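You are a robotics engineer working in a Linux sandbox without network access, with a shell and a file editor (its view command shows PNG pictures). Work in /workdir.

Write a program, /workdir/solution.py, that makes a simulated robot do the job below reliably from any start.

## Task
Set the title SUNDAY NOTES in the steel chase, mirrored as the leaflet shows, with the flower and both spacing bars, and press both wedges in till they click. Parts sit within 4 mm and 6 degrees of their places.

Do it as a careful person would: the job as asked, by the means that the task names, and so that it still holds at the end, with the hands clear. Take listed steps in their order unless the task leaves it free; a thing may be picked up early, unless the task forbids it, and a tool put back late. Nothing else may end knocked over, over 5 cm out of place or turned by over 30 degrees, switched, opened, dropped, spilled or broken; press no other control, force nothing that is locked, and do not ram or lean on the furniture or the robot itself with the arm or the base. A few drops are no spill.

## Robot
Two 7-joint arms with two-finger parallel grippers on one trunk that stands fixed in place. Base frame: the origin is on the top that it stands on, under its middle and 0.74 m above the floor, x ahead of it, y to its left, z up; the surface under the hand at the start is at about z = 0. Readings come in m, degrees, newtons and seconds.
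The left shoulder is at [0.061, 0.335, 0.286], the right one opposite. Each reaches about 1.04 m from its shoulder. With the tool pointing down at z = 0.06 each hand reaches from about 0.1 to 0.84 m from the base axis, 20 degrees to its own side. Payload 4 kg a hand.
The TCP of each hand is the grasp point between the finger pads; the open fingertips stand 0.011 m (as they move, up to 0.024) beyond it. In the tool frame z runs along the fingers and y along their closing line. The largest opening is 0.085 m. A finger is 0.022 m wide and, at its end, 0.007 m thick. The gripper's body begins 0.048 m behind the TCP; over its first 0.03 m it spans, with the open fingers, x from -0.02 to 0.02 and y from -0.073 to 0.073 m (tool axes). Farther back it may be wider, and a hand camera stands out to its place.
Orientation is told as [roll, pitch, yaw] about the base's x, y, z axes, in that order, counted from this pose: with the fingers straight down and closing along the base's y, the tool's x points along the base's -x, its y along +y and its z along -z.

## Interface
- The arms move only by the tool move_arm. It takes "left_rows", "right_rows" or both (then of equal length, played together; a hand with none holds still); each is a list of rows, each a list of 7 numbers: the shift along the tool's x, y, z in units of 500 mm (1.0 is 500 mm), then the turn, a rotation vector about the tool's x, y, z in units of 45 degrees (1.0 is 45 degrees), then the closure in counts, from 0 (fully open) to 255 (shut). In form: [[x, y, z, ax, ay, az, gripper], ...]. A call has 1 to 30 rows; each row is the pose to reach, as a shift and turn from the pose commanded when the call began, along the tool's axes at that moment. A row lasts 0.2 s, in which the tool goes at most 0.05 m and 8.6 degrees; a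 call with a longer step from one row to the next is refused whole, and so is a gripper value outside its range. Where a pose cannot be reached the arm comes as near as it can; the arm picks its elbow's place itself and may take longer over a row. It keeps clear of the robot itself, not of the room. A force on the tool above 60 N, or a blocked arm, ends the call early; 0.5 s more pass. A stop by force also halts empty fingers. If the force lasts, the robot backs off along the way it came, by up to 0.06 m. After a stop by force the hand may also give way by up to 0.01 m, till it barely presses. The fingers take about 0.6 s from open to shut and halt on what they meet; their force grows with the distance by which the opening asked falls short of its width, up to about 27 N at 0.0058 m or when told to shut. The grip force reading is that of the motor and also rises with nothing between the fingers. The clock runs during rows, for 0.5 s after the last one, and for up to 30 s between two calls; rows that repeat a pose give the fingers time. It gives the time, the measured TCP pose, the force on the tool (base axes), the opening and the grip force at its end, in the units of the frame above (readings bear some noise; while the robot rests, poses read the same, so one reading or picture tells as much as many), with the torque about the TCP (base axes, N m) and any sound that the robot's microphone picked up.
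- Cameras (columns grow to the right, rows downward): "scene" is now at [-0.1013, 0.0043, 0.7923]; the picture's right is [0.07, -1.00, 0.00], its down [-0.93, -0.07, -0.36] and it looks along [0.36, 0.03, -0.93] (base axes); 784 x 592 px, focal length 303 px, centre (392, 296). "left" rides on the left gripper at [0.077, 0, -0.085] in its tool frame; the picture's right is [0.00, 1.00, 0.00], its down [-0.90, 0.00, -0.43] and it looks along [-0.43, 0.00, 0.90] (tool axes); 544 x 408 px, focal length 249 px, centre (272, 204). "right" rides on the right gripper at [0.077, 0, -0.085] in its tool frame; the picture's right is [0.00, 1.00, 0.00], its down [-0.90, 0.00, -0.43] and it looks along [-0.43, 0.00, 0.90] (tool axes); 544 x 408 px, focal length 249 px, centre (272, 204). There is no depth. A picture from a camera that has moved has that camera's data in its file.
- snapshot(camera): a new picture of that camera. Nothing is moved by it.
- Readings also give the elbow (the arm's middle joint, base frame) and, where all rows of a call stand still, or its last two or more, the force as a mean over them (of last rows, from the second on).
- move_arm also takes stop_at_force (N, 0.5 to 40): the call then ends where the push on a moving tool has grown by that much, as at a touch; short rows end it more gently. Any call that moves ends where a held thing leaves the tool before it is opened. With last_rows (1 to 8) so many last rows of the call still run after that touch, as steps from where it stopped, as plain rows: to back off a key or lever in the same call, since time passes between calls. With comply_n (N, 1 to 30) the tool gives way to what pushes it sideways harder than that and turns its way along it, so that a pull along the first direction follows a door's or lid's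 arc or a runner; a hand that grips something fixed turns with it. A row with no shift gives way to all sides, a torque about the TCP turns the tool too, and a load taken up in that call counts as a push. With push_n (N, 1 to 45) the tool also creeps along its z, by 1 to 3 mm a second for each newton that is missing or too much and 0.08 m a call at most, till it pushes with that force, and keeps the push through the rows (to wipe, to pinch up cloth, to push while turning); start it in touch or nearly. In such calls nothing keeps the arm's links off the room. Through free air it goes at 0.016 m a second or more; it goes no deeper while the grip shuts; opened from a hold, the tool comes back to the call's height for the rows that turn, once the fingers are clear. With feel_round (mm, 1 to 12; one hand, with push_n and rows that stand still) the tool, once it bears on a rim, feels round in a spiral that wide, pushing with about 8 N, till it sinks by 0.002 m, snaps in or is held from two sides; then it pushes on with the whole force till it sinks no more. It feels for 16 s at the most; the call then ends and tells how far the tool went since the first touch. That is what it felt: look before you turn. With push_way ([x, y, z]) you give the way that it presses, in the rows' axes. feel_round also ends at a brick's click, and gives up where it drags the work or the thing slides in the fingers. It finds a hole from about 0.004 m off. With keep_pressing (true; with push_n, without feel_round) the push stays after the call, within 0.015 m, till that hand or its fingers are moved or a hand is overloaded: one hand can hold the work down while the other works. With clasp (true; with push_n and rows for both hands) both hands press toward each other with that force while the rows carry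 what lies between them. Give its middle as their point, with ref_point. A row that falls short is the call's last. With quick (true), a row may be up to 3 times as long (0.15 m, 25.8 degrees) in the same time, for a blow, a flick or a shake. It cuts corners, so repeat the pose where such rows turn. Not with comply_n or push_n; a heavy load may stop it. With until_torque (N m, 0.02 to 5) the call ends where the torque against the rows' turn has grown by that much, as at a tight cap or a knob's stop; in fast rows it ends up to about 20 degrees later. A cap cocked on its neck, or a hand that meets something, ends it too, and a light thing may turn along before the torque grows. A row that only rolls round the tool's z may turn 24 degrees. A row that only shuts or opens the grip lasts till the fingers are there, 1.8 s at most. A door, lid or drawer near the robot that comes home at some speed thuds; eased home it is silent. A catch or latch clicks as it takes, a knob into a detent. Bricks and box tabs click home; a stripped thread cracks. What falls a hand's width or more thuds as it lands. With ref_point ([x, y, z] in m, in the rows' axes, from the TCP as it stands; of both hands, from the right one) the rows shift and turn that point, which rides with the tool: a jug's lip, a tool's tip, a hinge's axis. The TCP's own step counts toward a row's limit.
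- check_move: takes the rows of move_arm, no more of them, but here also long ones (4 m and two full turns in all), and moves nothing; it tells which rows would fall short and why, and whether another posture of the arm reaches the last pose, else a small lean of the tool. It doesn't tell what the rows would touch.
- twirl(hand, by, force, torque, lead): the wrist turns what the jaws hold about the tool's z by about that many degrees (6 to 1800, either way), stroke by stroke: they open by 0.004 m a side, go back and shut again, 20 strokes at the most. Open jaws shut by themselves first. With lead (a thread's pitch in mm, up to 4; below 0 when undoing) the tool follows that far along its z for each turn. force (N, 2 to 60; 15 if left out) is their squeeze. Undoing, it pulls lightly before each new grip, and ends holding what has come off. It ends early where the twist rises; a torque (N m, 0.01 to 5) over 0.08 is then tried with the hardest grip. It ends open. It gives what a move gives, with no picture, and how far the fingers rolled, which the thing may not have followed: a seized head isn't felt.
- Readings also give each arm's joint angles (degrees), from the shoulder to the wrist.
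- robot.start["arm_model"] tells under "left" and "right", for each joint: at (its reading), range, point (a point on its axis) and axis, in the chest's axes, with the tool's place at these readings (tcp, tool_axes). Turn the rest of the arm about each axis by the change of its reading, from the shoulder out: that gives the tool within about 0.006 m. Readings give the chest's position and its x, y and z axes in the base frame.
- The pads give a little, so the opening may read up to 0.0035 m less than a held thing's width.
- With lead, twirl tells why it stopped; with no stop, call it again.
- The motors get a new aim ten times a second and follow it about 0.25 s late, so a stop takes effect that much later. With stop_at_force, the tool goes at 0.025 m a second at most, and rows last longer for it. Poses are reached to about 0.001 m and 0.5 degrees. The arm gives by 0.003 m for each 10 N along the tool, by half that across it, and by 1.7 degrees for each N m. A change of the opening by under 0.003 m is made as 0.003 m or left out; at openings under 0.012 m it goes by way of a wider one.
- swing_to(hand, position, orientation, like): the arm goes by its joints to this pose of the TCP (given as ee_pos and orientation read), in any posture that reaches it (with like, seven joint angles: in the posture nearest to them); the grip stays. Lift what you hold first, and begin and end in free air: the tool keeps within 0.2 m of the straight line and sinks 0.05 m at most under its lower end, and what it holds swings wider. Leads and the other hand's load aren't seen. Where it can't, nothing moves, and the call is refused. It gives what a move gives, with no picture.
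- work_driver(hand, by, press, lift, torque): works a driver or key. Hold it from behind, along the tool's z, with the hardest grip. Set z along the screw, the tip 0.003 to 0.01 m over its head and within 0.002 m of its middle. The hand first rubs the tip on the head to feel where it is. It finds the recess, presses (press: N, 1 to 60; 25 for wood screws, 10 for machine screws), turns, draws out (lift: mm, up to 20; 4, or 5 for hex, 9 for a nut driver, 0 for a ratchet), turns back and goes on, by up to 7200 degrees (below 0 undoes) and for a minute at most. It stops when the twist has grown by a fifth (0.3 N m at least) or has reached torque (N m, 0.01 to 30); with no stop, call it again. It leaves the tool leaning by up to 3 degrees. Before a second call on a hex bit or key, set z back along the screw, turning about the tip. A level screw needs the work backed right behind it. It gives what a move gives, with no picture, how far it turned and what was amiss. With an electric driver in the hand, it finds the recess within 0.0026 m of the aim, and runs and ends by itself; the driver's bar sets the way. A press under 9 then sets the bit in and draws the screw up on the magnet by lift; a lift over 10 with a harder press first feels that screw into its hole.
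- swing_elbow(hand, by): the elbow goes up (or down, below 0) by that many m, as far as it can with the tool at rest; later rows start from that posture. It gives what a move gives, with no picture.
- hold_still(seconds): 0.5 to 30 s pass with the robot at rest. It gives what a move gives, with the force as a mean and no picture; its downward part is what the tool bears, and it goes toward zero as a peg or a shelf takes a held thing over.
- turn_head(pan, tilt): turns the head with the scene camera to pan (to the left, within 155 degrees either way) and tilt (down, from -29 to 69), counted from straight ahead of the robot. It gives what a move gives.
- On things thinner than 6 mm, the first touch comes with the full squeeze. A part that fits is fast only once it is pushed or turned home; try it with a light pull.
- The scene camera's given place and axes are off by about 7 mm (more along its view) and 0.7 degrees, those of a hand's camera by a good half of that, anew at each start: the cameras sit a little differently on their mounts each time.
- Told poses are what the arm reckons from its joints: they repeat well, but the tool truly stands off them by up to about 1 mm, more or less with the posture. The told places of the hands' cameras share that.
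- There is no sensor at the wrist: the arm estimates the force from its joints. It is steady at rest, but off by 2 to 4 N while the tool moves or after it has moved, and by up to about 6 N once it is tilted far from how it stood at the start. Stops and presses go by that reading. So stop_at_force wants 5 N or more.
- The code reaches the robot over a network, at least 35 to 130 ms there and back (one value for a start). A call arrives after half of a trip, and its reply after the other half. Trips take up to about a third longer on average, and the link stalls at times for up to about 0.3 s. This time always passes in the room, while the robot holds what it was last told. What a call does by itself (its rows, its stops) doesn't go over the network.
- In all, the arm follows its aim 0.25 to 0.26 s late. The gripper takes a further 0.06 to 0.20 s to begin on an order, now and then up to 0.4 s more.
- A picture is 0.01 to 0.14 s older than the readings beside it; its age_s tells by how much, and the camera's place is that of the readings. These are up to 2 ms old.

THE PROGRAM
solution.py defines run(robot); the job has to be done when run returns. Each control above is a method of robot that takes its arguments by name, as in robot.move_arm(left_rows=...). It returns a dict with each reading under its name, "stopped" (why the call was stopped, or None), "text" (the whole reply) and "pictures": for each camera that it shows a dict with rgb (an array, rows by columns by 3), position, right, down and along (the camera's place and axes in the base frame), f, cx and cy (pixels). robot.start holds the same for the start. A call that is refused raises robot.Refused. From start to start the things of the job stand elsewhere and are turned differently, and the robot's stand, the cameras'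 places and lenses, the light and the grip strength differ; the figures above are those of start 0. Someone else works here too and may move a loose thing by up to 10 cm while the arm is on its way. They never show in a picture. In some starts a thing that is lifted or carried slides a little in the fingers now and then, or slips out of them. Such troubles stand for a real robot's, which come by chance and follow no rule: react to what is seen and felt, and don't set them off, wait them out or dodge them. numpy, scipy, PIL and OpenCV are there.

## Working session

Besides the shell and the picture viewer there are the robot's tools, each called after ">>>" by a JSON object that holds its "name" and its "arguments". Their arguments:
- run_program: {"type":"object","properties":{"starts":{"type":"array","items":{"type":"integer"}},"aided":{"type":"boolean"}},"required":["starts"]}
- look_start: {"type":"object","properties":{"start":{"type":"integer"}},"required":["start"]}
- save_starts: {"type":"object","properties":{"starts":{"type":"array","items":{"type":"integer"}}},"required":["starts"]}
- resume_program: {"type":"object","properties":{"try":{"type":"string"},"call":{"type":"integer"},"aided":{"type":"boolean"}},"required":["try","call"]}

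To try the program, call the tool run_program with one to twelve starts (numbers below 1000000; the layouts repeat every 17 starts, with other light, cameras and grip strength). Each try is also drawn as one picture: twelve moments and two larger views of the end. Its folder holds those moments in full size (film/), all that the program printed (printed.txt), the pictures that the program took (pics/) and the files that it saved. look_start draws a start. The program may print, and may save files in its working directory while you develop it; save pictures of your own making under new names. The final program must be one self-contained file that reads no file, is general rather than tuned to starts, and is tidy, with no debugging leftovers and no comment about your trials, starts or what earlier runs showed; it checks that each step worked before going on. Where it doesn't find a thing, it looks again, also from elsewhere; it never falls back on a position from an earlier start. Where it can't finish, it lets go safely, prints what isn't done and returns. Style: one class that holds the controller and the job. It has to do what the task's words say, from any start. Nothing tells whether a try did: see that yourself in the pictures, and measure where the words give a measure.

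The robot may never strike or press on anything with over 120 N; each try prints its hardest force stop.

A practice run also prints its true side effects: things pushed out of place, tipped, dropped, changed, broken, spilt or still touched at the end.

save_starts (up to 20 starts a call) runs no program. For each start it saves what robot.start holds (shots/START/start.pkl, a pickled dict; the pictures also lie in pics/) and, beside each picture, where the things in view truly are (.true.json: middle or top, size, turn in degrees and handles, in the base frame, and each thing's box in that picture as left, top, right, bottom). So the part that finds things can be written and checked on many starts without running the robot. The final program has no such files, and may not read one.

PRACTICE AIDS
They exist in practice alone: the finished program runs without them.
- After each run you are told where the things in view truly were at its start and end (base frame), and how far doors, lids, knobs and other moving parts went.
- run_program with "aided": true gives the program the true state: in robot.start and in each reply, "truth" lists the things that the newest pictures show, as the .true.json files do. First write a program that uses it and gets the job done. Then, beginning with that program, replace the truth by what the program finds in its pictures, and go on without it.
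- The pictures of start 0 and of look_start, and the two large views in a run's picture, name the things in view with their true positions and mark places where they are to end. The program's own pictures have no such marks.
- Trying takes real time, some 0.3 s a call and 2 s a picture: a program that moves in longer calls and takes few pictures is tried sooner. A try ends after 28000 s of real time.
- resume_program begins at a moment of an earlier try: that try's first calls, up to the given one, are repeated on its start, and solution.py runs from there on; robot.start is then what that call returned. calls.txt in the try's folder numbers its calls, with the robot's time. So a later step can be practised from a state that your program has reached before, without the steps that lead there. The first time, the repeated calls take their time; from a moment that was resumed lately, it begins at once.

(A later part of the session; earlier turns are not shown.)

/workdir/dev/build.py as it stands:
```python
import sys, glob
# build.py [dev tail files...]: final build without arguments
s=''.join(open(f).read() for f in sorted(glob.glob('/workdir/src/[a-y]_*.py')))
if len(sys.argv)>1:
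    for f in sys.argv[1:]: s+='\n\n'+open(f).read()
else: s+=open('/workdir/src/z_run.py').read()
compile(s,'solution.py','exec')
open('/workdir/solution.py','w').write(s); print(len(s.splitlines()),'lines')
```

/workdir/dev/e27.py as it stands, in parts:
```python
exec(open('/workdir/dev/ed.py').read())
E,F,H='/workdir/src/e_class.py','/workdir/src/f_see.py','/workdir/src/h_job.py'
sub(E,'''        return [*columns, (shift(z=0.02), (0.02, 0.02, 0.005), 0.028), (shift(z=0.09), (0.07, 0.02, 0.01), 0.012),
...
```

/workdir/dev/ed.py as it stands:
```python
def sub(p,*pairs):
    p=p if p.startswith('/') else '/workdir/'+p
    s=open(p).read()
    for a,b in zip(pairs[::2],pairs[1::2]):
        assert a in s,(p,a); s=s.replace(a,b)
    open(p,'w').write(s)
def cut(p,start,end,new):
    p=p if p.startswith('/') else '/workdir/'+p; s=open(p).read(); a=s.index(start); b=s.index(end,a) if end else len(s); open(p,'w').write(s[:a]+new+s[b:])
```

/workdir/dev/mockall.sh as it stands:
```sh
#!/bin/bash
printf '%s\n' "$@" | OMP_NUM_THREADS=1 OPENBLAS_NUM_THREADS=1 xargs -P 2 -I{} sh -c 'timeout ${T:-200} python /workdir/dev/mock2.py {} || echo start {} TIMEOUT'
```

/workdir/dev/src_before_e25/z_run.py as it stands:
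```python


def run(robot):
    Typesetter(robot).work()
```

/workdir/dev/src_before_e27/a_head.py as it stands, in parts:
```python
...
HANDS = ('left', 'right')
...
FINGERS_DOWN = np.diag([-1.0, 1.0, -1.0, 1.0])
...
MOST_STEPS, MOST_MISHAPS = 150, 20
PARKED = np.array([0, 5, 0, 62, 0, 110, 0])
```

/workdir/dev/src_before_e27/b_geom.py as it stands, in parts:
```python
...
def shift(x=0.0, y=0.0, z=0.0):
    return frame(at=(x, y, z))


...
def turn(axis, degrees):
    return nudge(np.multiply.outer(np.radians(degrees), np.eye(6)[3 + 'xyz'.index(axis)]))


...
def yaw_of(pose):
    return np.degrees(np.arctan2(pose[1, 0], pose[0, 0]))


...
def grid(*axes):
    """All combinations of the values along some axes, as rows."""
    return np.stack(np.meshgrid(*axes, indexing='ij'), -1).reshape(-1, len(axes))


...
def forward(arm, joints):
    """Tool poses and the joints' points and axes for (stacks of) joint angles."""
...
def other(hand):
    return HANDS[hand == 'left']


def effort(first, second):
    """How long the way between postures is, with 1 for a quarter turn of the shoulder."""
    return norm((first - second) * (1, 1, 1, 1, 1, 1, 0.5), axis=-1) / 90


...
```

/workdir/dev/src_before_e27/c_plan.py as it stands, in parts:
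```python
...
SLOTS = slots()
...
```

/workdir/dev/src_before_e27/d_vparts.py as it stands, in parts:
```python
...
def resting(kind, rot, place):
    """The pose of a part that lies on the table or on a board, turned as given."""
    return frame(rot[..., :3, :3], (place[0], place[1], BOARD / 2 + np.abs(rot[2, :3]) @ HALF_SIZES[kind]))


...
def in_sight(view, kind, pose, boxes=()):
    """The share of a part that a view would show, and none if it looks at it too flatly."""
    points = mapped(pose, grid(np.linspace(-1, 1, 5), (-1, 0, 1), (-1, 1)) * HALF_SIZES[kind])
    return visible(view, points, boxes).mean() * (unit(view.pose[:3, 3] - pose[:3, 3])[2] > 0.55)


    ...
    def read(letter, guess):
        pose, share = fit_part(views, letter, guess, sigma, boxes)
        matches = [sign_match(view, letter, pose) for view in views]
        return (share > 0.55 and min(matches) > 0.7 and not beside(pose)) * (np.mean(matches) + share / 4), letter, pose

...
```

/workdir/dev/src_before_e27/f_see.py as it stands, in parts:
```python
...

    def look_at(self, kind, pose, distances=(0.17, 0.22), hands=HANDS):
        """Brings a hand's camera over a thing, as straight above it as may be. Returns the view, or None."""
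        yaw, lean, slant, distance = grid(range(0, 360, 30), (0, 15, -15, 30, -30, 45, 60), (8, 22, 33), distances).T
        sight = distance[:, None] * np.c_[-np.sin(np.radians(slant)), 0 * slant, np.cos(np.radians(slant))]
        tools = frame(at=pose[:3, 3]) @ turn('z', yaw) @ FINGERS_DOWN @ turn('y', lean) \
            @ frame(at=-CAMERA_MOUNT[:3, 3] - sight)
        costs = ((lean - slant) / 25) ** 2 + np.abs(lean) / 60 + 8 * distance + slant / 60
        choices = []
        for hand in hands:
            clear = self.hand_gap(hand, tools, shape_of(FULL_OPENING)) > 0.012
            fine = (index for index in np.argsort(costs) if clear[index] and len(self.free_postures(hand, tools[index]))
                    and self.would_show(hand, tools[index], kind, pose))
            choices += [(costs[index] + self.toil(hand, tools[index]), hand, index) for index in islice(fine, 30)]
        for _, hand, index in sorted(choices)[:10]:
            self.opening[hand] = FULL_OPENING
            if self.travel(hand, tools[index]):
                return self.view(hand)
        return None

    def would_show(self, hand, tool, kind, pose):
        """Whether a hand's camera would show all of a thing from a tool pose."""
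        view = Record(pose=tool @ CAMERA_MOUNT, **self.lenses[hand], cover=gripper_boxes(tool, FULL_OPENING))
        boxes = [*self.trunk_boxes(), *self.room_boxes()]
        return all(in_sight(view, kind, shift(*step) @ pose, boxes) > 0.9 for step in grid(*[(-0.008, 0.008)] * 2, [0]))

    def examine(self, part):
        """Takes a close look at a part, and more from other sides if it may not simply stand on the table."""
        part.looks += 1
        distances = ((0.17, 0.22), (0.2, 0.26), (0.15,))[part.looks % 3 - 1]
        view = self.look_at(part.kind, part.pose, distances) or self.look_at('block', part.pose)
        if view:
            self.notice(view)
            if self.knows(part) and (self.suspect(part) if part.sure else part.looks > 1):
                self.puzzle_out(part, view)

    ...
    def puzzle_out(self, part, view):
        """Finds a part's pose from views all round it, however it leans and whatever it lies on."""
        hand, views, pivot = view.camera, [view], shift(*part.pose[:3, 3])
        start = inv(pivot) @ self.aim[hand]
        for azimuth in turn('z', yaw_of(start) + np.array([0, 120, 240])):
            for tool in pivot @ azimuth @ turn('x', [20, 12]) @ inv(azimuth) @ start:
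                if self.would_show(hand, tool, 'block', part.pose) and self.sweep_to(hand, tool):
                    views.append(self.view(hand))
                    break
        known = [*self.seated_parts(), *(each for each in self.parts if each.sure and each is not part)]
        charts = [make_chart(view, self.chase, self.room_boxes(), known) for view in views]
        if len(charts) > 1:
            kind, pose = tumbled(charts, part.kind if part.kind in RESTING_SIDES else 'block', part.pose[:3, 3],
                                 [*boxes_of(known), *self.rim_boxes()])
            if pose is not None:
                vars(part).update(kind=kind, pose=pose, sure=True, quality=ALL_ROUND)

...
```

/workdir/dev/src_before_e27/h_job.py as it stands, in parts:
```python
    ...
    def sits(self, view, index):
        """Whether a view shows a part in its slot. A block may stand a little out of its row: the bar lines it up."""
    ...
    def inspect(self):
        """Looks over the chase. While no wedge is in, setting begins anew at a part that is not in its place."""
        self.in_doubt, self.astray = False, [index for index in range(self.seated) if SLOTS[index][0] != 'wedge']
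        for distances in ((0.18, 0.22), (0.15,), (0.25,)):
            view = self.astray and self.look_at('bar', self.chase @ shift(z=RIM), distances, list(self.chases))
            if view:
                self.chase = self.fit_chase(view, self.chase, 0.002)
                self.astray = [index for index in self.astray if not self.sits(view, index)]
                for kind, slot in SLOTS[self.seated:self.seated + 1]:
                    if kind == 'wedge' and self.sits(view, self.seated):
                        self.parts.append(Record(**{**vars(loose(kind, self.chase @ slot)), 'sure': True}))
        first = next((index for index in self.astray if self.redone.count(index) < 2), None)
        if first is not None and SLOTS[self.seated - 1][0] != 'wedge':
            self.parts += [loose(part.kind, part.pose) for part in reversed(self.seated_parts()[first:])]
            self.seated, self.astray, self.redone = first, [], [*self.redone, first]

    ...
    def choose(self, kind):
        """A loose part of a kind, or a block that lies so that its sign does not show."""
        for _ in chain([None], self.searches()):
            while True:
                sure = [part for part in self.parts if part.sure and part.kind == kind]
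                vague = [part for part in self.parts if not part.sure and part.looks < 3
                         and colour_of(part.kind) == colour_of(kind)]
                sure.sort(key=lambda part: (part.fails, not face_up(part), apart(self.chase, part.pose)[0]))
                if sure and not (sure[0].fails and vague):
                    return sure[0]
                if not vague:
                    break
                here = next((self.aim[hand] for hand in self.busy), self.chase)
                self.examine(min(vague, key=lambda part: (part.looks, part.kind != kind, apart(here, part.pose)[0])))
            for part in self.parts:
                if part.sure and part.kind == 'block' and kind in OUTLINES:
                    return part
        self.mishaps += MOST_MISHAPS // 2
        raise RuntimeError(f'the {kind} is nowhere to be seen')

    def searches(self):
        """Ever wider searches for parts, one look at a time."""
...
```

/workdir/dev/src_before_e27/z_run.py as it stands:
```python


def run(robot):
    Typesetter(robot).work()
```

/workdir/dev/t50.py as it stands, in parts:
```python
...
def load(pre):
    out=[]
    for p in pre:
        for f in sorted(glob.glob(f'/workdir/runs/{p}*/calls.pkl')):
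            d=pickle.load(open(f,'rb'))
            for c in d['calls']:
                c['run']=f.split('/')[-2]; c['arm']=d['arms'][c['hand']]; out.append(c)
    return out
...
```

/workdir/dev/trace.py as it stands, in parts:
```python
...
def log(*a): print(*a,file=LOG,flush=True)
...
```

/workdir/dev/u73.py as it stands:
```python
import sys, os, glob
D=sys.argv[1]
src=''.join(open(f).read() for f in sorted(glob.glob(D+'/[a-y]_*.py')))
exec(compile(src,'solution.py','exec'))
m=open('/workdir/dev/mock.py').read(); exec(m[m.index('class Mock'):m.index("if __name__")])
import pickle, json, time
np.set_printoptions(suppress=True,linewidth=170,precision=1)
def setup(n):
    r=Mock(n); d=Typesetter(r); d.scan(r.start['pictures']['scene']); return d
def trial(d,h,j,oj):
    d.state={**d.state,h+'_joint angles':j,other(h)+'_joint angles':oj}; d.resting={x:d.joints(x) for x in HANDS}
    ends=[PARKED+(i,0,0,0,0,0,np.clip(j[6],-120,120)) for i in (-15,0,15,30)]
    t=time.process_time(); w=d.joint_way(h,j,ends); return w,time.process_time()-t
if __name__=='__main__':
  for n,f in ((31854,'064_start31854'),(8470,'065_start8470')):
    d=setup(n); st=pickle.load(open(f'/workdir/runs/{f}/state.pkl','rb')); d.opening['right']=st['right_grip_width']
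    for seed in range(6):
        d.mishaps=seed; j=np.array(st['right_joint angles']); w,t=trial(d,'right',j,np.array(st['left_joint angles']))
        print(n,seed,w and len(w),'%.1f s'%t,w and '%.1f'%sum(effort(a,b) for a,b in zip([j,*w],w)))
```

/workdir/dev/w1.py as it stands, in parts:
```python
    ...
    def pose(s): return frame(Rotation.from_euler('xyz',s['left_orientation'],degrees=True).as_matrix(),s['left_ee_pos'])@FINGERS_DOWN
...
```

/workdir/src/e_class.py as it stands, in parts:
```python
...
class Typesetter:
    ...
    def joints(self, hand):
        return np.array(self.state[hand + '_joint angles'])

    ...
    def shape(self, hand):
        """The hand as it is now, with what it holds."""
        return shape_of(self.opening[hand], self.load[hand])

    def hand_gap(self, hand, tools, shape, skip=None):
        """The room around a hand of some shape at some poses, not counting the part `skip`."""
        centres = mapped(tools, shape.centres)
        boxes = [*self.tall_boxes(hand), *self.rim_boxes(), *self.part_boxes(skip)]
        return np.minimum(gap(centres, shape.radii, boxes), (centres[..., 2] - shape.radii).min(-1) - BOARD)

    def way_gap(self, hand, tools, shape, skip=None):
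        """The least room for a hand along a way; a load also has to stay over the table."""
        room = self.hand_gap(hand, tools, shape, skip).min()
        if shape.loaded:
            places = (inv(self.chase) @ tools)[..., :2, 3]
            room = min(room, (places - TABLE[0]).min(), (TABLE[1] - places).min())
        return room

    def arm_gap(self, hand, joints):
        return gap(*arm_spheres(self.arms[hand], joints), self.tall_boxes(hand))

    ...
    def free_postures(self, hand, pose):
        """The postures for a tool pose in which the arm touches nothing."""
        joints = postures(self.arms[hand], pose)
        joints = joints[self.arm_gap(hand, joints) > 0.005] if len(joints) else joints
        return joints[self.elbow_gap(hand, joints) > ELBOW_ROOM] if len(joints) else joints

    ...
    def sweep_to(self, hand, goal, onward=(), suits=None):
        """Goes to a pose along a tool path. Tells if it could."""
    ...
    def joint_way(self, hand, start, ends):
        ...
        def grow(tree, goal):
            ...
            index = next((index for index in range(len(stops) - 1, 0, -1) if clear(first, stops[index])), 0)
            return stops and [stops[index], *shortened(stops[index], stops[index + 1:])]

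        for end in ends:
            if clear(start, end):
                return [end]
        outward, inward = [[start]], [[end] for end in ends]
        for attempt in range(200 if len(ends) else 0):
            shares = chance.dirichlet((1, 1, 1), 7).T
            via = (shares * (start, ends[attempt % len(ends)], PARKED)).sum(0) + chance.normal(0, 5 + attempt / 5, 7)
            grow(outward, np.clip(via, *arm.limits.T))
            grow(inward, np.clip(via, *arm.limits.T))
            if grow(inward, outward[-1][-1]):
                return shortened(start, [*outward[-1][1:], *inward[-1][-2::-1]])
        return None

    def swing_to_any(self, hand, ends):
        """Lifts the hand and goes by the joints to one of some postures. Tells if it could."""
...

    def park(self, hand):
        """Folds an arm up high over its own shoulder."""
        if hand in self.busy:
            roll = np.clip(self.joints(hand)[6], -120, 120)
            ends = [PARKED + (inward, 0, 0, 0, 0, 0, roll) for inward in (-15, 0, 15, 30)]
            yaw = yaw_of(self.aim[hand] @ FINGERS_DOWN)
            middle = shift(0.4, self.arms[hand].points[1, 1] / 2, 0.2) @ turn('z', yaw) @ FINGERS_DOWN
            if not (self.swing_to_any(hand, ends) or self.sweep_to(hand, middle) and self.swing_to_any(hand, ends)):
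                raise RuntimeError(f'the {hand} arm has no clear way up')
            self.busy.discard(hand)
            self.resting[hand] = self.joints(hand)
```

```bash
cd /workdir && cat > dev/u74.py <<'EOF'
exec(open('/workdir/dev/u73.py').read().split("if __name__=='__main__':\n  for")[0])
# random walks of the tool give the postures that an arm may drift into
if not os.path.exists('/workdir/dev/trapped.pkl'):
    out=[]; rng=np.random.default_rng(0)
    for n in range(17):
        d=setup(n)
        for h in HANDS:
          for inward in (-15,30):
            oj=PARKED+(inward,0,0,0,0,0,0); d.resting[other(h)]=oj; arm=d.arms[h]; k=0
            for _ in range(400):
                P=d.chase@shift(rng.uniform(-.6,.6),rng.uniform(-.3,.25),rng.uniform(.07,.2))@turn('z',rng.uniform(0,360))@turn('y',rng.choice([0,0,20,45]))@FINGERS_DOWN
                J=d.free_postures(h,P)
                if not len(J) or d.hand_gap(h,P,d.shape(h))<0.005: continue
                j=J[rng.integers(len(J))]
                ends=[PARKED+(i,0,0,0,0,0,np.clip(j[6],-120,120)) for i in (-15,0,15,30)]
                if all(d.arm_gap(h,np.linspace(j,e,40)).min()<0 or d.way_gap(h,forward(arm,np.linspace(j,e,40))[0],d.shape(h))<0.004 for e in ends):
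                    out.append((n,h,j,oj)); k+=1
                    if k==3: break
    pickle.dump(out,open('/workdir/dev/trapped.pkl','wb'))
out=pickle.load(open('/workdir/dev/trapped.pkl','rb')); ds={}; R=[]
for n,h,j,oj in out:
    d=ds.get(n) or ds.setdefault(n,setup(n)); w,t=trial(d,h,j,oj)
    R.append((oj[0],bool(w),t,sum(effort(a,b) for a,b in zip([j,*w],w)) if w else 0,len(w or [])))
    if not w and os.environ.get('V'): print(n,h,j,oj[0])
R=np.array(R)
for i in (-15,30):
    r=R[R[:,0]==i]; ok=r[:,1]>0; print(D,i,len(r),'fails',(~ok).sum(),'cpu %.2f'%r[:,2].mean(),'length %.2f max %.1f stops %.1f'%(r[ok,3].mean(),r[ok,3].max(),r[ok,4].mean()))
EOF
export OMP_NUM_THREADS=1; time python dev/u74.py dev/src_before_e27; time V=1 python dev/u74.py src
```

```text
dev/src_before_e27 -15 102 fails 24 cpu 0.45 length 4.17 max 9.1 stops 4.8
dev/src_before_e27 30 102 fails 19 cpu 0.35 length 3.69 max 8.3 stops 4.6
0 right [-158.1  -46.3   77.9  129.2 -131.8  -71.4 -138.8] -15
0 right [-133.6  -47.7  116.8   85.9 -136.4  -73.5   26.2] -15
1 left [  74.6   34.   -25.8   95.2 -162.7  -54.8   78.5] 30
1 right [-126.9  -65.3  112.3   57.1   57.3   86.4  155.8] -15
1 right [-132.   -62.1  107.7   83.3 -120.6  -77.7  -62.5] -15
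1 right [-100.2  -71.9 -116.7   33.7  121.8  -91.3  124.9] 30
2 left [-146.8  -28.8  113.7  120.4   44.6   70.1 -154.3] 30
3 left [-124.8  -46.1  115.5   84.7 -137.7  -75.9  -18.3] -15
3 left [ -87.   -63.5 -109.4   75.9  -13.    74.8  -89.8] 30
3 right [-154.3  -26.   103.6  133.3   36.3   46.4 -117.2] 30
4 right [-128.1  -50.5  117.6  100.7   50.9   62.1 -137.9] -15
5 right [-146.1  -73.7  117.8   24.4   47.8  111.5  148.6] -15
6 right [-161.2  -31.7  119.   126.7 -109.9  -39.4   93.4] -15
7 left [-152.4  -54.8   99.3   96.8 -124.5  -78.6   33.7] -15
7 left [-134.9  -55.5  102.1   84.3 -134.4 -101.5  -25.9] 30
7 left [  70.6   36.5  -23.7   79.2 -164.9  -67.3  121.8] 30
7 right [ 161.1   37.7   -0.   124.3 -140.   -57.9   16.3] -15
7 right [-157.4  -58.8  106.4   74.5   38.    94.1  118.4] -15
7 right [ 141.9   26.7   -0.   114.3 -163.1  -81.8   14.9] 30
8 left [ -88.3  -64.1 -110.2   71.9  121.2  -80.8 -107.7] 30
9 right [-162.5  -42.4  103.9  129.7 -125.3  -53.5  -95.4] 30
10 left [-161.   -55.1   96.5  116.3 -120.1  -70.3  -47.3] 30
11 left [-126.8  -65.3  114.    42.1 -123.8  -93.6  -58.9] -15
11 left [-146.5  -58.6  102.6  101.6 -140.2  -76.   -79.6] 30
11 right [-161.9  -59.   105.4   82.5 -123.3  -80.8  -89.8] -15
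13 left [-121.1  -51.7  120.    86.8   46.7   69.1 -162.6] -15
13 right [-145.8  -69.6  115.9   35.9 -122.4  -92.4  138.2] -15
14 left [-125.1  -42.3  109.3   95.4 -138.3  -73.2   71.8] 30
14 right [-162.4  -43.4  105.4  132.1 -122.   -51.6  -30.2] -15
14 right [-161.1  -25.3  100.8  136.9 -142.9  -44.5  -37.3] 30
15 left [-144.1  -72.6  115.7   53.7 -139.8  -78.5  -95.3] -15
15 left [-130.4  -45.4  110.2  115.6 -142.5  -73.5  -37.4] 30
16 left [-122.   -58.6  103.7   92.5 -105.1  -88.3   55.1] 30
16 right [-126.1  -45.5  113.8   90.7 -145.2  -90.9  -23.9] -15
16 right [-131.1  -43.6  111.3   92.9 -137.9  -73.2  141.5] -15
src -15 102 fails 19 cpu 1.92 length 3.04 max 5.3 stops 2.2
src 30 102 fails 16 cpu 1.60 length 2.78 max 5.4 stops 2.3
real	2m19.737s
user	2m12.965s
sys	0m6.661s

real	6m33.647s
user	6m25.525s
sys	0m4.743s
```

```bash
cd /workdir && cat > dev/e28.py <<'EOF'
exec(open('/workdir/dev/ed.py').read())
E,F,H='/workdir/src/e_class.py','/workdir/src/f_see.py','/workdir/src/h_job.py'
sub(E,'''            shares = chance.dirichlet((1, 1, 1), 7).T
            via = (shares * (start, ends[attempt % len(ends)], PARKED)).sum(0) + chance.normal(0, 5 + attempt / 5, 7)
            grow(outward, np.clip(via, *arm.limits.T))
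            grow(inward, np.clip(via, *arm.limits.T))
''','''            blend = (chance.dirichlet((1, 1, 1), 7).T * (start, ends[attempt % len(ends)], PARKED)).sum(0)
            middle = outward[chance.integers(len(outward))][-1] if attempt % 2 else blend
            via = np.clip(chance.normal(middle, min(5 + attempt / 2, 40)), *arm.limits.T)
            grow(outward, via)
            grow(inward, via)
''')
sub(E,'''            self.busy.discard(hand)
''','''            if self.joints(hand)[0] > -5:
                self.swing_to_any(hand, ends[:1])
            self.busy.discard(hand)
''')
EOF
python dev/e28.py; export OMP_NUM_THREADS=1; python dev/u73.py src & V=1 python dev/u74.py src > /tmp/new.txt; wait; cat /tmp/new.txt
```

```text
31854 0 3 1.3 s 3.4
31854 1 4 1.2 s 3.3
31854 2 4 2.0 s 5.1
31854 3 3 0.5 s 2.7
31854 4 2 0.8 s 2.7
31854 5 3 1.2 s 2.7
8470 0 2 0.5 s 1.3
8470 1 3 0.6 s 1.5
8470 2 2 0.3 s 1.4
8470 3 2 0.3 s 1.3
8470 4 2 0.4 s 1.6
8470 5 2 0.1 s 1.3
1 right [-100.2  -71.9 -116.7   33.7  121.8  -91.3  124.9] 30
8 left [ -88.3  -64.1 -110.2   71.9  121.2  -80.8 -107.7] 30
14 right [-162.4  -43.4  105.4  132.1 -122.   -51.6  -30.2] -15
src -15 102 fails 1 cpu 0.99 length 3.37 max 6.4 stops 2.7
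src 30 102 fails 2 cpu 0.80 length 3.02 max 6.3 stops 2.8
```

```bash
cd /workdir && cat > dev/e29.py <<'EOF'
exec(open('/workdir/dev/ed.py').read())
E,F,H='/workdir/src/e_class.py','/workdir/src/f_see.py','/workdir/src/h_job.py'
cut(E,'''    def park(self''',None,'''    def park(self, hand):
        """Folds an arm up high over its own shoulder, well to its own side if there is room."""
        if hand in self.busy:
            arm, roll = self.arms[hand], np.clip(self.joints(hand)[6], -120, 120)
            ends = [PARKED + (inward, 0, 0, 0, 0, 0, roll) for inward in (-15, 0, 15, 30)]
            ends = [end for end in ends if self.arm_gap(hand, end) > 0
                    and self.hand_gap(hand, forward(arm, end)[0], self.shape(hand)) > 0.004]
            yaw = yaw_of(self.aim[hand] @ FINGERS_DOWN)
            middle = shift(0.4, arm.points[1, 1] / 2, 0.2) @ turn('z', yaw) @ FINGERS_DOWN
            if not (self.swing_to_any(hand, ends) or self.sweep_to(hand, middle) and self.swing_to_any(hand, ends)):
                raise RuntimeError(f'the {hand} arm has no clear way up')
            if self.joints(hand)[0] > ends[0][0] + 20:
                self.swing_to_any(hand, ends[:1])
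            self.busy.discard(hand)
            self.resting[hand] = self.joints(hand)
''')
sub(F,'''    def look_at(self, kind, pose, distances=(0.17, 0.22), hands=HANDS):
        """Brings a hand's camera over a thing, as straight above it as may be. Returns the view, or None."""
''','''    def look_at(self, kind, pose, distances=(0.17, 0.22), hands=HANDS, share=0.9):
        """Brings a hand's camera over a thing, as straight above it as may be, to see at least some share of it.

        Returns the view, or None.
        """
''','''and self.would_show(hand, tools[index], kind, pose))''','''and self.shown(hand, tools[index], kind, pose) > share)''',
'''    def would_show(self, hand, tool, kind, pose):
        """Whether a hand's camera would show all of a thing from a tool pose."""
''','''    def shown(self, hand, tool, kind, pose):
        """The share of a thing that a hand's camera would show from a tool pose, even if it lay a little off."""
''','''        return all(in_sight(view, kind, shift(*step) @ pose, boxes) > 0.9 for step in grid(*[(-0.008, 0.008)] * 2, [0]))
''','''        return min(in_sight(view, kind, shift(*step) @ pose, boxes) for step in grid(*[(-0.008, 0.008)] * 2, [0]))
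''','''        view = self.look_at(part.kind, part.pose, distances) or self.look_at('block', part.pose)
''','''        looks = (self.look_at('block', part.pose, share=share) for share in (0.9, 0.6, 0.3))
        view = self.look_at(part.kind, part.pose, distances) or next(filter(None, looks), None)
''','''        start = inv(pivot) @ self.aim[hand]
''','''        start, share = inv(pivot) @ self.aim[hand], 0.9 * self.shown(hand, self.aim[hand], 'block', part.pose)
''','''if self.would_show(hand, tool, 'block', part.pose) and self.sweep_to''','''if self.shown(hand, tool, 'block', part.pose) > share and self.sweep_to''')
sub(H,'''        self.in_doubt, self.astray = False, [index for index in range(self.seated) if SLOTS[index][0] != 'wedge']
''','''        self.in_doubt, astray = False, [index for index in range(self.seated) if SLOTS[index][0] != 'wedge']
''','''view = self.astray and self.look_at''','''view = astray and self.look_at''',
'''                self.astray = [index for index in self.astray if not self.sits(view, index)]
''','''                astray = [index for index in astray if not self.sits(view, index)]
''','''        first = next((index for index in self.astray if self.redone.count(index) < 2), None)
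''','''        self.astray, first = astray, next((index for index in astray if self.redone.count(index) < 2), None)
''','''        self.mishaps += MOST_MISHAPS // 2
''','''        self.mishaps += MOST_MISHAPS // 2
        for part in self.parts:
            part.looks = 0
''')
EOF
python dev/e29.py; grep -n would_show -r src dev/trace.py dev/mock2.py; python dev/t71.py
```

```text
442 left eye [-0.08 -0.06  0.27] in sight 0.00 []
483 right eye [0.02 0.11 0.26] in sight 0.73 [('block', np.True_, 1667, [0.006, 0.064, 0.013], [-1.0, 0.0, 0.0])]
494 left eye [-0.06  0.08  0.27] in sight 0.20 []
564 left eye [-0.09 -0.06  0.27] in sight 0.00 []
571 left eye [ 0.18 -0.07  0.27] in sight 0.00 []
595 right eye [0.07 0.11 0.26] in sight 0.73 [('block', np.True_, 1526, [0.006, 0.063, 0.012], [-0.99, -0.0, -0.15])]
598 right eye [0.05 0.14 0.21] in sight 0.73 [('block', np.False_, 751, [0.005, 0.063, 0.01], [-1.0, 0.0, -0.0])]
600 right eye [0.03 0.18 0.15] in sight 1.00 [('block', np.False_, 705, [0.008, 0.059, 0.013], [-0.0, 0.0, -1.0])]
646 left eye [-0.09 -0.06  0.27] in sight 0.00 []
659 left eye [ 0.23 -0.14  0.27] in sight 0.00 []
669 right eye [0.22 0.3  0.26] in sight 0.30 []
676 right eye [0.02 0.1  0.26] in sight 0.73 [('block', np.True_, 1715, [0.006, 0.065, 0.013], [-1.0, -0.0, -0.0])]
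693 left eye [ 0.03 -0.19  0.27] in sight 0.00 []
705 left eye [-0.06  0.08  0.27] in sight 0.20 []
747 left eye [-0.12 -0.3   0.27] in sight 0.00 []
789 left eye [-0.08 -0.06  0.27] in sight 0.00 []
811 right eye [0.02 0.1  0.27] in sight 0.73 [('block', np.True_, 1693, [0.006, 0.064, 0.013], [-1.0, 0.0, 0.0])]
814 right eye [0.07 0.18 0.27] in sight 1.00 [('block', np.False_, 550, [0.005, 0.063, 0.012], [-1.0, 0.0, -0.0])]
837 left eye [-0.06  0.08  0.27] in sight 0.20 []
884 left eye [-0.12 -0.3   0.27] in sight 0.00 []
```

```bash
cd /workdir && echo "START,SEATED=8470,11" > dev/rs.py && python dev/build.py dev/trace.py dev/rs.py dev/resume.py
```

```text
2270 lines
```

>>> {"name": "resume_program", "arguments": {"try": "062_start8470", "call": 358, "aided": true}}

```text
start 8470: the program ran to its end; ended at 1095 s after 415 calls; force stops 0; side effects: none; picture: runs/067_start8470/film.png
truly, at the start (base frame, m): letter s block middle [0.04, 0.109, 0.012], turned 32.0 degrees; letter u block middle [0.552, -0.065, 0.012], turned -77.0 degrees; letter n block middle [0.204, 0.02, 0.017], turned -73.0 degrees; letter d block middle [0.912, 0.028, 0.014], turned -61.0 degrees; letter a block middle [0.728, -0.07, 0.012], turned -80.0 degrees; letter y block middle [0.186, -0.068, 0.012], turned 46.0 degrees; spacing bar middle [0.658, 0.248, 0.007], turned 170.0 degrees; letter n block middle [0.813, 0.024, 0.017], turned -166.0 degrees; letter o block middle [0.361, -0.12, 0.012], turned 91.0 degrees; letter t block middle [0.545, -0.147, 0.012], turned 17.0 degrees; letter e block middle [0.745, 0.094, 0.017], turned -132.0 degrees; letter s block middle [0.87, -0.111, 0.012], turned -97.0 degrees; flower block middle [0.106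, 0.025, 0.015], turned 114.0 degrees; spacing bar middle [0.359, -0.066, 0.007], turned 5.0 degrees; locking wedge middle [0.198, -0.131, 0.009], turned -134.0 degrees; locking wedge middle [0.616, 0.166, 0.009], turned -36.0 degrees
truly, at the end (base frame, m): letter s block middle [0.523, 0.06, 0.016], turned 180.0 degrees; letter u block middle [0.453, 0.01, 0.016], turned 180.0 degrees; letter n block middle [0.435, 0.06, 0.016], turned 180.0 degrees; letter d block middle [0.501, 0.01, 0.016], turned 180.0 degrees; letter a block middle [0.523, 0.01, 0.016], turned 180.0 degrees; letter y block middle [0.547, 0.01, 0.016], turned 180.0 degrees; spacing bar middle [0.5, 0.086, 0.011], turned 0.0 degrees; letter n block middle [0.477, 0.01, 0.016], turned 180.0 degrees; letter o block middle [0.459, 0.06, 0.016], turned 180.0 degrees; letter t block middle [0.482, 0.06, 0.016], turned 180.0 degrees; letter e block middle [0.503, 0.06, 0.016], turned 180.0 degrees; letter s block middle [0.432, 0.01, 0.016], turned 180.0 degrees; flower block middle [0.545, 0.06, 0.016], turned 180.0 degrees; spacing bar middle [0.5, 0.035, 0.011], turned 0.0 degrees; locking wedge middle [0.568, 0.061, 0.021], turned 179.0 degrees; locking wedge middle [0.568, 0.011, 0.021], turned 180.0 degrees
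Trouble: the arm fell short
Trouble: stopped in row 9 (left hand): the held thing left the tool; the commanded pose is now the measured one
The title is set, and both wedges have clicked.
truth of 16 worst mm/yaw/tilt [2.1 1.1 0. ] clicks 2
seated 16 time 1095 pictures 75 cpu 111
```

```bash
cd /workdir && cut -c1-260 runs/067_start8470/trace.txt | grep -v -E "  at |felt|push|chase \[" | head -90
```

```text
 495   swing  left 3 s
 501   swing  right 5 s
 511   swing  left 5 s
 516   v2: wedge? wedge? block? block? bar?
 516   v3: wedge wedge? block? block? bar? bar?
 516   v4: wedge wedge? block? block? bar? bar?
 522 inspect v5 11 -> 11 [] worst mm 0.9 yaw 0.7 share 0.85 match 0.72
 522 examine block [396.3  18.2  13.6] 0
 527   v6: wedge wedge? block? * bar? bar?
 527 examine block [490.8 -12.3  17.6] 0
 538   v7: wedge wedge block * bar? bar?
 545   PUZZLE v7-9 block -> block True [494.2 -18.5   7.9] [-1.0, 0.0, -0.0] tilt 90 ('true', 'S', array([494.3, -17.4,   8.8]), 90) cpu 4
 558 take block right [494.2 -18.5   7.9] MOVE lean 20 cost 2.6
 558   v10: wedge wedge block * bar? bar?
     short: [ 6.5  0.5 10.9] [ 64.4  61.2 -40.6  83.6  17.4  72.1 -45.5] [ 0.3 -1.2 -1.1] [('truth', "[{'name': 'letter s block', 'centre': [0.006, 0.063, 0.012], 'size': [0.019, 0.032, 0.023], 'yaw': -10.0, 'tilt': 90, 'foot_top_z': [0.002, 0.021]}, {"), ('ri
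 566 TROUBLE RuntimeError: the arm fell short ['advance', 'take', 'take', 'go']
     short: [23.6  0.1 38.2] [ 64.5  61.2 -40.6  83.5  17.4  72.1 -45.5] [-0.1 -1.2 -0.9] [('truth', "[{'name': 'letter s block', 'centre': [0.006, 0.064, 0.011], 'size': [0.019, 0.032, 0.023], 'yaw': -65.0, 'tilt': 90, 'foot_top_z': [0.002, 0.021]}, {"), ('ri
     short: [ 72.8   0.9 118.2] [ 64.4  61.2 -40.6  83.5  17.4  72.1 -45.5] [ 0.2 -1.2 -0.9] [('truth', "[{'name': 'letter s block', 'centre': [0.006, 0.064, 0.011], 'size': [0.019, 0.032, 0.023], 'yaw': -35.0, 'tilt': 90, 'foot_top_z': [0.002, 0.021]}, {"), (
 575   swing LOADED right 3 s
 583   put aside [210.    0.   16.2]
 583 examine block [210.    0.   16.2] 0
 586   v12: wedge wedge * bar? bar? block
 595   PUZZLE v12-15 block -> block True [210.5  -0.7  12.4] [1.0, 0.0, -0.0] tilt 90 ('true', 'S', array([209.3,  -3. ,  13.8]), 90) cpu 5
 607   swing  right 6 s
 612 take block left [210.5  -0.7  12.4] ROLL lean 35 cost 2.0
 612   v16: wedge wedge * bar? bar? block
 622   taken True v17 [290.4  48.   13.3] tilt 17.5 width 32.4
 632   put aside [ 140.  -105.    11.5]
 632 examine block [ 140.  -105.    11.5] 0
 636   v18: wedge wedge * bar? bar? block
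 644   PUZZLE v18-21 block -> block True [ 136.7 -111.    11. ] [-1.0, -0.0, -0.0] tilt 90 ('true', 'S', array([ 136.5, -109.1,   11.8]), 180) cpu 5
 659 take block left [ 136.7 -111.    11. ] ROLL lean 35 cost 1.6
 659   v22: wedge wedge * bar? bar? block
 667   taken True v23 [362.3 153.4  11.6] tilt 6.9 width 32.0
 676   put aside [ 140.  -105.    11.5]
 676 examine block [ 140.  -105.    11.5] 0
 680   v24: wedge wedge * bar? bar? block
 689   PUZZLE v24-27 block -> block True [ 141.3 -103.7    7. ] [1.0, 0.0, 0.0] tilt 90 ('true', 'S', array([ 140.5, -103.1,    8.8]), 90) cpu 5
 698 take block left [ 141.3 -103.7    7. ] ROLL lean 35 cost 1.6
 698   v28: wedge wedge * bar? bar? block
 706   taken True v29 [358.5 146.7  13.2] tilt 17.1 width 32.0
 717   put aside [ 140.  -105.    11.5]
 717 examine block [ 140.  -105.    11.5] 0
 721   v30: wedge wedge * bar? bar? S
 724 take S left [ 141.2 -103.9   10.8] SET lean 0 cost 0.9
 724   v31: wedge wedge * bar? bar? S
 731   taken True v32 [360.  148.9  10.7] tilt 0.0 width 32.0
 740   v33 load moved [-0.8 -0.  -0.3] [-0.1  0.9 -0.1]
 748   let go [-0.9  0.   0.5] [-0.1  0.1 -0.3] force [-0.1 -0.4 -1.4]
 749   v34 sits S True [-0.3 -0.  -0.6] [-0.  -0.4 -0.7] 0.97 0.84
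 759   swing  left 4 s
 765 take * right [393.6  19.8  13.2] MOVE lean 9 cost 1.4
 765   v35: wedge wedge * bar? bar?
 772   taken True v36 [106.4  25.6  15. ] tilt 9.6 width 26.0
 782   put aside [210.    0.   16.5]
 787 take * right [210.    0.   16.5] SET lean 0 cost 0.4
 787   v37: wedge wedge bar? bar? * block?
 795   taken True v38 [289.6  45.8  16.7] tilt 0.0 width 32.0
 799   v39 load moved [ 0.7  0.  -0.5] [-0.1 -0.2  0. ]
 807   let go [-0.7 -0.   1.7] [-0.3 -0.   0. ] force [-1.1 -4.1  0.4]
 808   v40 sits * True [-1.1 -0.4  0.5] [ 0.1 -0.9 -0.1] 0.86 0.82
 813 inspect v41 13 -> 13 [] worst mm 2.7 yaw 0.7 share 0.85 match 0.70
 813 examine bar [-157.4 -201.9    8.8] 0
 820   v42: wedge wedge bar bar? block?
 826   swing  right 4 s
 831 take bar left [-157.3 -203.2    7.7] SET lean 0 cost 1.4
 831   v43: wedge wedge bar bar? block?
 838   taken True v44 [658.1 248.    6.6] tilt 0.0 width 18.0
 845   v45 load moved [-0.1  0.1 -2.1] [0.  1.5 0.1]
     short: [-5.1  0.8 -2.2] [  7.1  53.2 -35.7  84.3  40.4  51.1 123.6] [ 7.7  0.7 -0.3] [('truth', "[{'name': 'letter s block', 'centre': [0.523, 0.06, 0.016], 'size': [0.019, 0.032, 0.023], 'yaw': 180.0, 'tilt': 0, 'foot_top_z': [0.004, 0.027]}, {'n"), ('ri
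 860   let go [ 0.3 -0.6  4. ] [ 0.   2.6 -0. ] force [-2.3 -1.   2. ]
 860   v46 sits bar True
 866 inspect v47 14 -> 14 [] worst mm 1.8 yaw 1.1 share 0.86 match 0.76
 866 examine wedge [-117.1 -121.2   10.2] 0
 870   v48: wedge wedge bar? block?
 878   PUZZLE v48-51 wedge -> wedge True [-116.8 -120.7    9.6] [-1.0, 0.0, 0.0] tilt 90 ('true', 'wedge', array([-116.9, -120.6,   10. ]), 90) cpu 7
 895 take wedge left [-116.8 -120.7    9.6] ROLL lean 35 cost 2.0
 895   v52: wedge wedge bar? block?
 902   taken True v53 [615.3 166.4   8.8] tilt 0.0 width 30.0
 914   put aside [ 140. -105.   17.]
 918 take wedge left [ 140. -105.   17.] SET lean 0 cost 1.2
 918   v54: wedge bar? block? wedge
 925   taken True v55 [358.1 150.3  17. ] tilt 0.0 width 30.0
 928    ! move_arm stopped in row 9 (left hand): the held thing left the tool; the comman 
 928 TROUBLE RuntimeError: stopped in row 9 (left hand): the held thing left the tool; the commanded po ['advance', 'set_part', 'travel', 'sweep_to', 'go']
 930 examine wedge [-20.1 -70.7  20.5] 0
 934   v56: wedge bar? block? wedge?
 934 examine wedge [ 41.4 -86.2  13.4] 0
 937   v57: wedge bar? block? wedge
 944   PUZZLE v57-60 wedge -> wedge True [ 31.9 -82.4  17.8] [-0.0, -0.0, 1.0] tilt 0 ('true', 'wedge', array([ 31.2, -81.8,  18. ]), 0) cpu 4
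```

```bash
cd /workdir && cat > dev/rs2.py <<'EOF'
class Trapped(Resumed):
    def get_bearings(self):
        self.busy={'right'}; self.park('right'); log('parked',self.joints('right')); self.busy.add('left'); super().get_bearings()
DEV=Trapped
EOF
echo "START,SEATED=31854,15" > dev/rs.py && python dev/build.py dev/trace.py dev/rs.py dev/resume.py dev/rs2.py; (T=300 dev/mockall.sh $(seq 0 16) > /tmp/mockall.txt 2>&1 &)
```

```text
2276 lines
```

>>> {"name": "resume_program", "arguments": {"try": "062_start31854", "call": 475, "aided": true}}

```text
start 31854: the program ran to its end; ended at 899 s after 106 calls; force stops 0; side effects: none; picture: runs/068_start31854/film.png
truly, at the start (base frame, m): letter s block middle [0.497, 0.116, 0.012], turned 99.0 degrees; letter u block middle [0.136, 0.181, 0.012], turned 37.0 degrees; letter n block middle [0.198, 0.179, 0.012], turned 81.0 degrees; letter d block middle [0.454, 0.279, 0.012], turned -62.0 degrees; letter a block middle [0.408, 0.21, 0.012], turned 75.0 degrees; letter y block middle [0.11, 0.041, 0.012], turned -57.0 degrees; spacing bar middle [0.433, 0.414, 0.007], turned -95.0 degrees; letter n block middle [0.226, 0.52, 0.017], turned -110.0 degrees; letter o block middle [0.166, 0.098, 0.012], turned 46.0 degrees; letter t block middle [0.527, -0.125, 0.012], turned -139.0 degrees; letter s block middle [0.512, 0.416, 0.012], turned 120.0 degrees; flower block middle [0.4, -0.296, 0.012], turned -107.0 degrees; spacing bar middle [0.437, -0.115, 0.007], turned -90.0 degrees; locking wedge middle [0.485, 0.193, 0.009], turned -62.0 degrees; locking wedge middle [0.481, 0.0, 0.009], turned -84.0 degrees; leaflet middle [0.637, 0.133, 0.133], turned -92.0 degrees
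truly, at the end (base frame, m): letter s block middle [0.34, 0.082, 0.016], turned -90.0 degrees; letter u block middle [0.34, 0.103, 0.016], turned -90.0 degrees; letter n block middle [0.34, 0.127, 0.016], turned -90.0 degrees; letter d block middle [0.34, 0.15, 0.016], turned -90.0 degrees; letter a block middle [0.34, 0.173, 0.016], turned -90.0 degrees; letter y block middle [0.34, 0.196, 0.016], turned -90.0 degrees; spacing bar middle [0.265, 0.15, 0.011], turned -90.0 degrees; letter n block middle [0.29, 0.085, 0.016], turned -90.0 degrees; letter o block middle [0.29, 0.109, 0.016], turned 90.0 degrees; letter t block middle [0.29, 0.132, 0.016], turned -90.0 degrees; letter e block middle [0.29, 0.153, 0.016], turned -90.0 degrees; letter s block middle [0.29, 0.172, 0.016], turned -90.0 degrees; flower block middle [0.289, 0.195, 0.016], turned 90.0 degrees; spacing bar middle [0.315, 0.15, 0.011], turned -90.0 degrees; locking wedge middle [0.339, 0.218, 0.021], turned -90.0 degrees; locking wedge middle [0.289, 0.218, 0.021], turned -90.0 degrees
Trouble: stopped in row 20 (right hand): the held thing left the tool; the commanded pose is now the measured one
The title is set, and both wedges have clicked.
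truth of 16 worst mm/yaw/tilt [1.7 0.  0. ] clicks 1
seated 16 time  899 pictures 21 cpu 36
```

```bash
cd /workdir && head -3 runs/068_start31854/trace.txt; cat src/a_headglyphs.py | cut -c1-160 | head -40
```

```text
 732   swing  right 21 s
parked [-17.8   5.2  -3.1  62.    0.2 110.   57.1]
 735   swing  left 3 s

# Outlines of the raised signs as seen from above, in tenths of a millimetre; holes follow after a slash.
OUTLINES = {
    'S': '4,131 -18,129 -45,116 -68,87 -78,86 -78,78 -78,39 -73,36 -28,36 -25,62 -8,75 11,75 21,64 24,52 16,39 -46,15 '
         '-61,-1 -71,-18 -77,-41 -75,-73 -63,-102 -44,-120 -24,-130 -4,-133 18,-131 45,-118 68,-87 80,-86 80,-76 '
         '80,-37 75,-34 30,-34 27,-62 10,-77 -11,-75 -21,-64 -24,-52 -16,-37 44,-13 59,3 69,20 75,43 75,73 63,102 '
         '44,120 24,128',
    'U': '-97,132 -101,126 -101,83 -83,80 -83,-35 -77,-66 -66,-91 -48,-114 -21,-130 12,-132 36,-123 59,-104 76,-69 '
         '83,-35 83,80 101,83 101,129 92,132 18,131 14,128 15,86 17,81 32,81 35,74 35,-40 27,-63 12,-73 -5,-76 -26,-66 '
         '-35,-40 -35,74 -32,81 -17,81 -15,86 -14,128 -18,131',
    'N': '109,130 68,131 43,130 -38,-23 -44,11 -44,80 -25,83 -25,126 -30,131 -108,131 -108,83 -93,79 -91,74 -91,-131 '
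         '-44,-131 21,-9 39,20 43,14 43,-78 26,-82 26,-131 108,-131 108,-84 91,-81 91,79 109,83',
    'D': '-27,124 -60,98 -76,74 -90,43 -96,-11 -83,-63 -62,-95 -41,-114 -19,-127 8,-132 90,-132 94,-128 94,-90 92,-82 '
         '81,-81 77,-77 76,15 77,79 94,83 94,128 90,132 7,132 / 12,80 23,78 29,69 29,-70 19,-82 -14,-71 -26,-60 '
         '-37,-40 -45,-8 -42,23 -30,57 -15,70',
    'A': '-28,131 -35,108 -84,-73 -88,-80 -101,-83 -102,-127 -98,-131 -19,-131 -20,-81 -39,-79 -32,-50 -29,-47 31,-47 '
         '39,-79 20,-81 19,-131 98,-131 102,-127 101,-83 88,-80 84,-73 30,126 27,131 / -3,53 6,48 14,25 17,0 -18,-1 '
         '-13,28',
    'Y': '-103,131 -103,83 -84,80 -25,-21 -25,-80 -49,-81 -49,-131 49,-131 49,-81 25,-80 25,-21 84,79 103,82 103,131 '
         '10,132 6,126 4,86 21,74 3,34 -3,33 -22,74 -4,86 -6,126 -10,132',
    'O': '-12,131 -30,126 -53,114 -81,82 -98,35 -101,-19 -90,-63 -70,-95 -50,-115 -30,-126 -12,-131 12,-131 30,-126 '
         '53,-114 81,-82 98,-35 101,19 90,63 70,95 50,115 30,126 12,131 / -3,77 14,74 31,63 46,39 53,10 51,-25 38,-53 '
         '22,-70 3,-77 -14,-74 -31,-63 -46,-39 -53,-10 -51,25 -38,53 -22,70',
    'T': '-99,131 -97,49 -48,49 -47,80 -31,80 -26,75 -24,-81 -47,-83 -47,-132 47,-132 47,-83 24,-81 26,75 31,80 47,80 '
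         '48,49 97,49 99,131',
    'E': '-85,132 -87,38 -38,38 -35,75 -33,77 5,79 14,74 14,28 -28,26 -28,-20 -25,-26 14,-27 14,-72 7,-79 -33,-77 '
         '-35,-75 -38,-38 -87,-38 -85,-132 84,-132 86,-126 86,-80 64,-78 64,78 85,80 87,132',
    '*': '-56,102 -66,94 -72,78 -65,36 -95,28 -110,18 -117,4 -114,-13 -98,-27 -65,-37 -72,-78 -66,-94 -56,-102 '
         '-42,-105 -26,-98 0,-74 26,-98 42,-105 56,-102 66,-94 72,-78 65,-36 95,-28 110,-18 117,-4 114,13 98,27 65,37 '
         '72,78 66,94 56,102 42,105 26,98 0,74 -26,98 -42,105',
}
```

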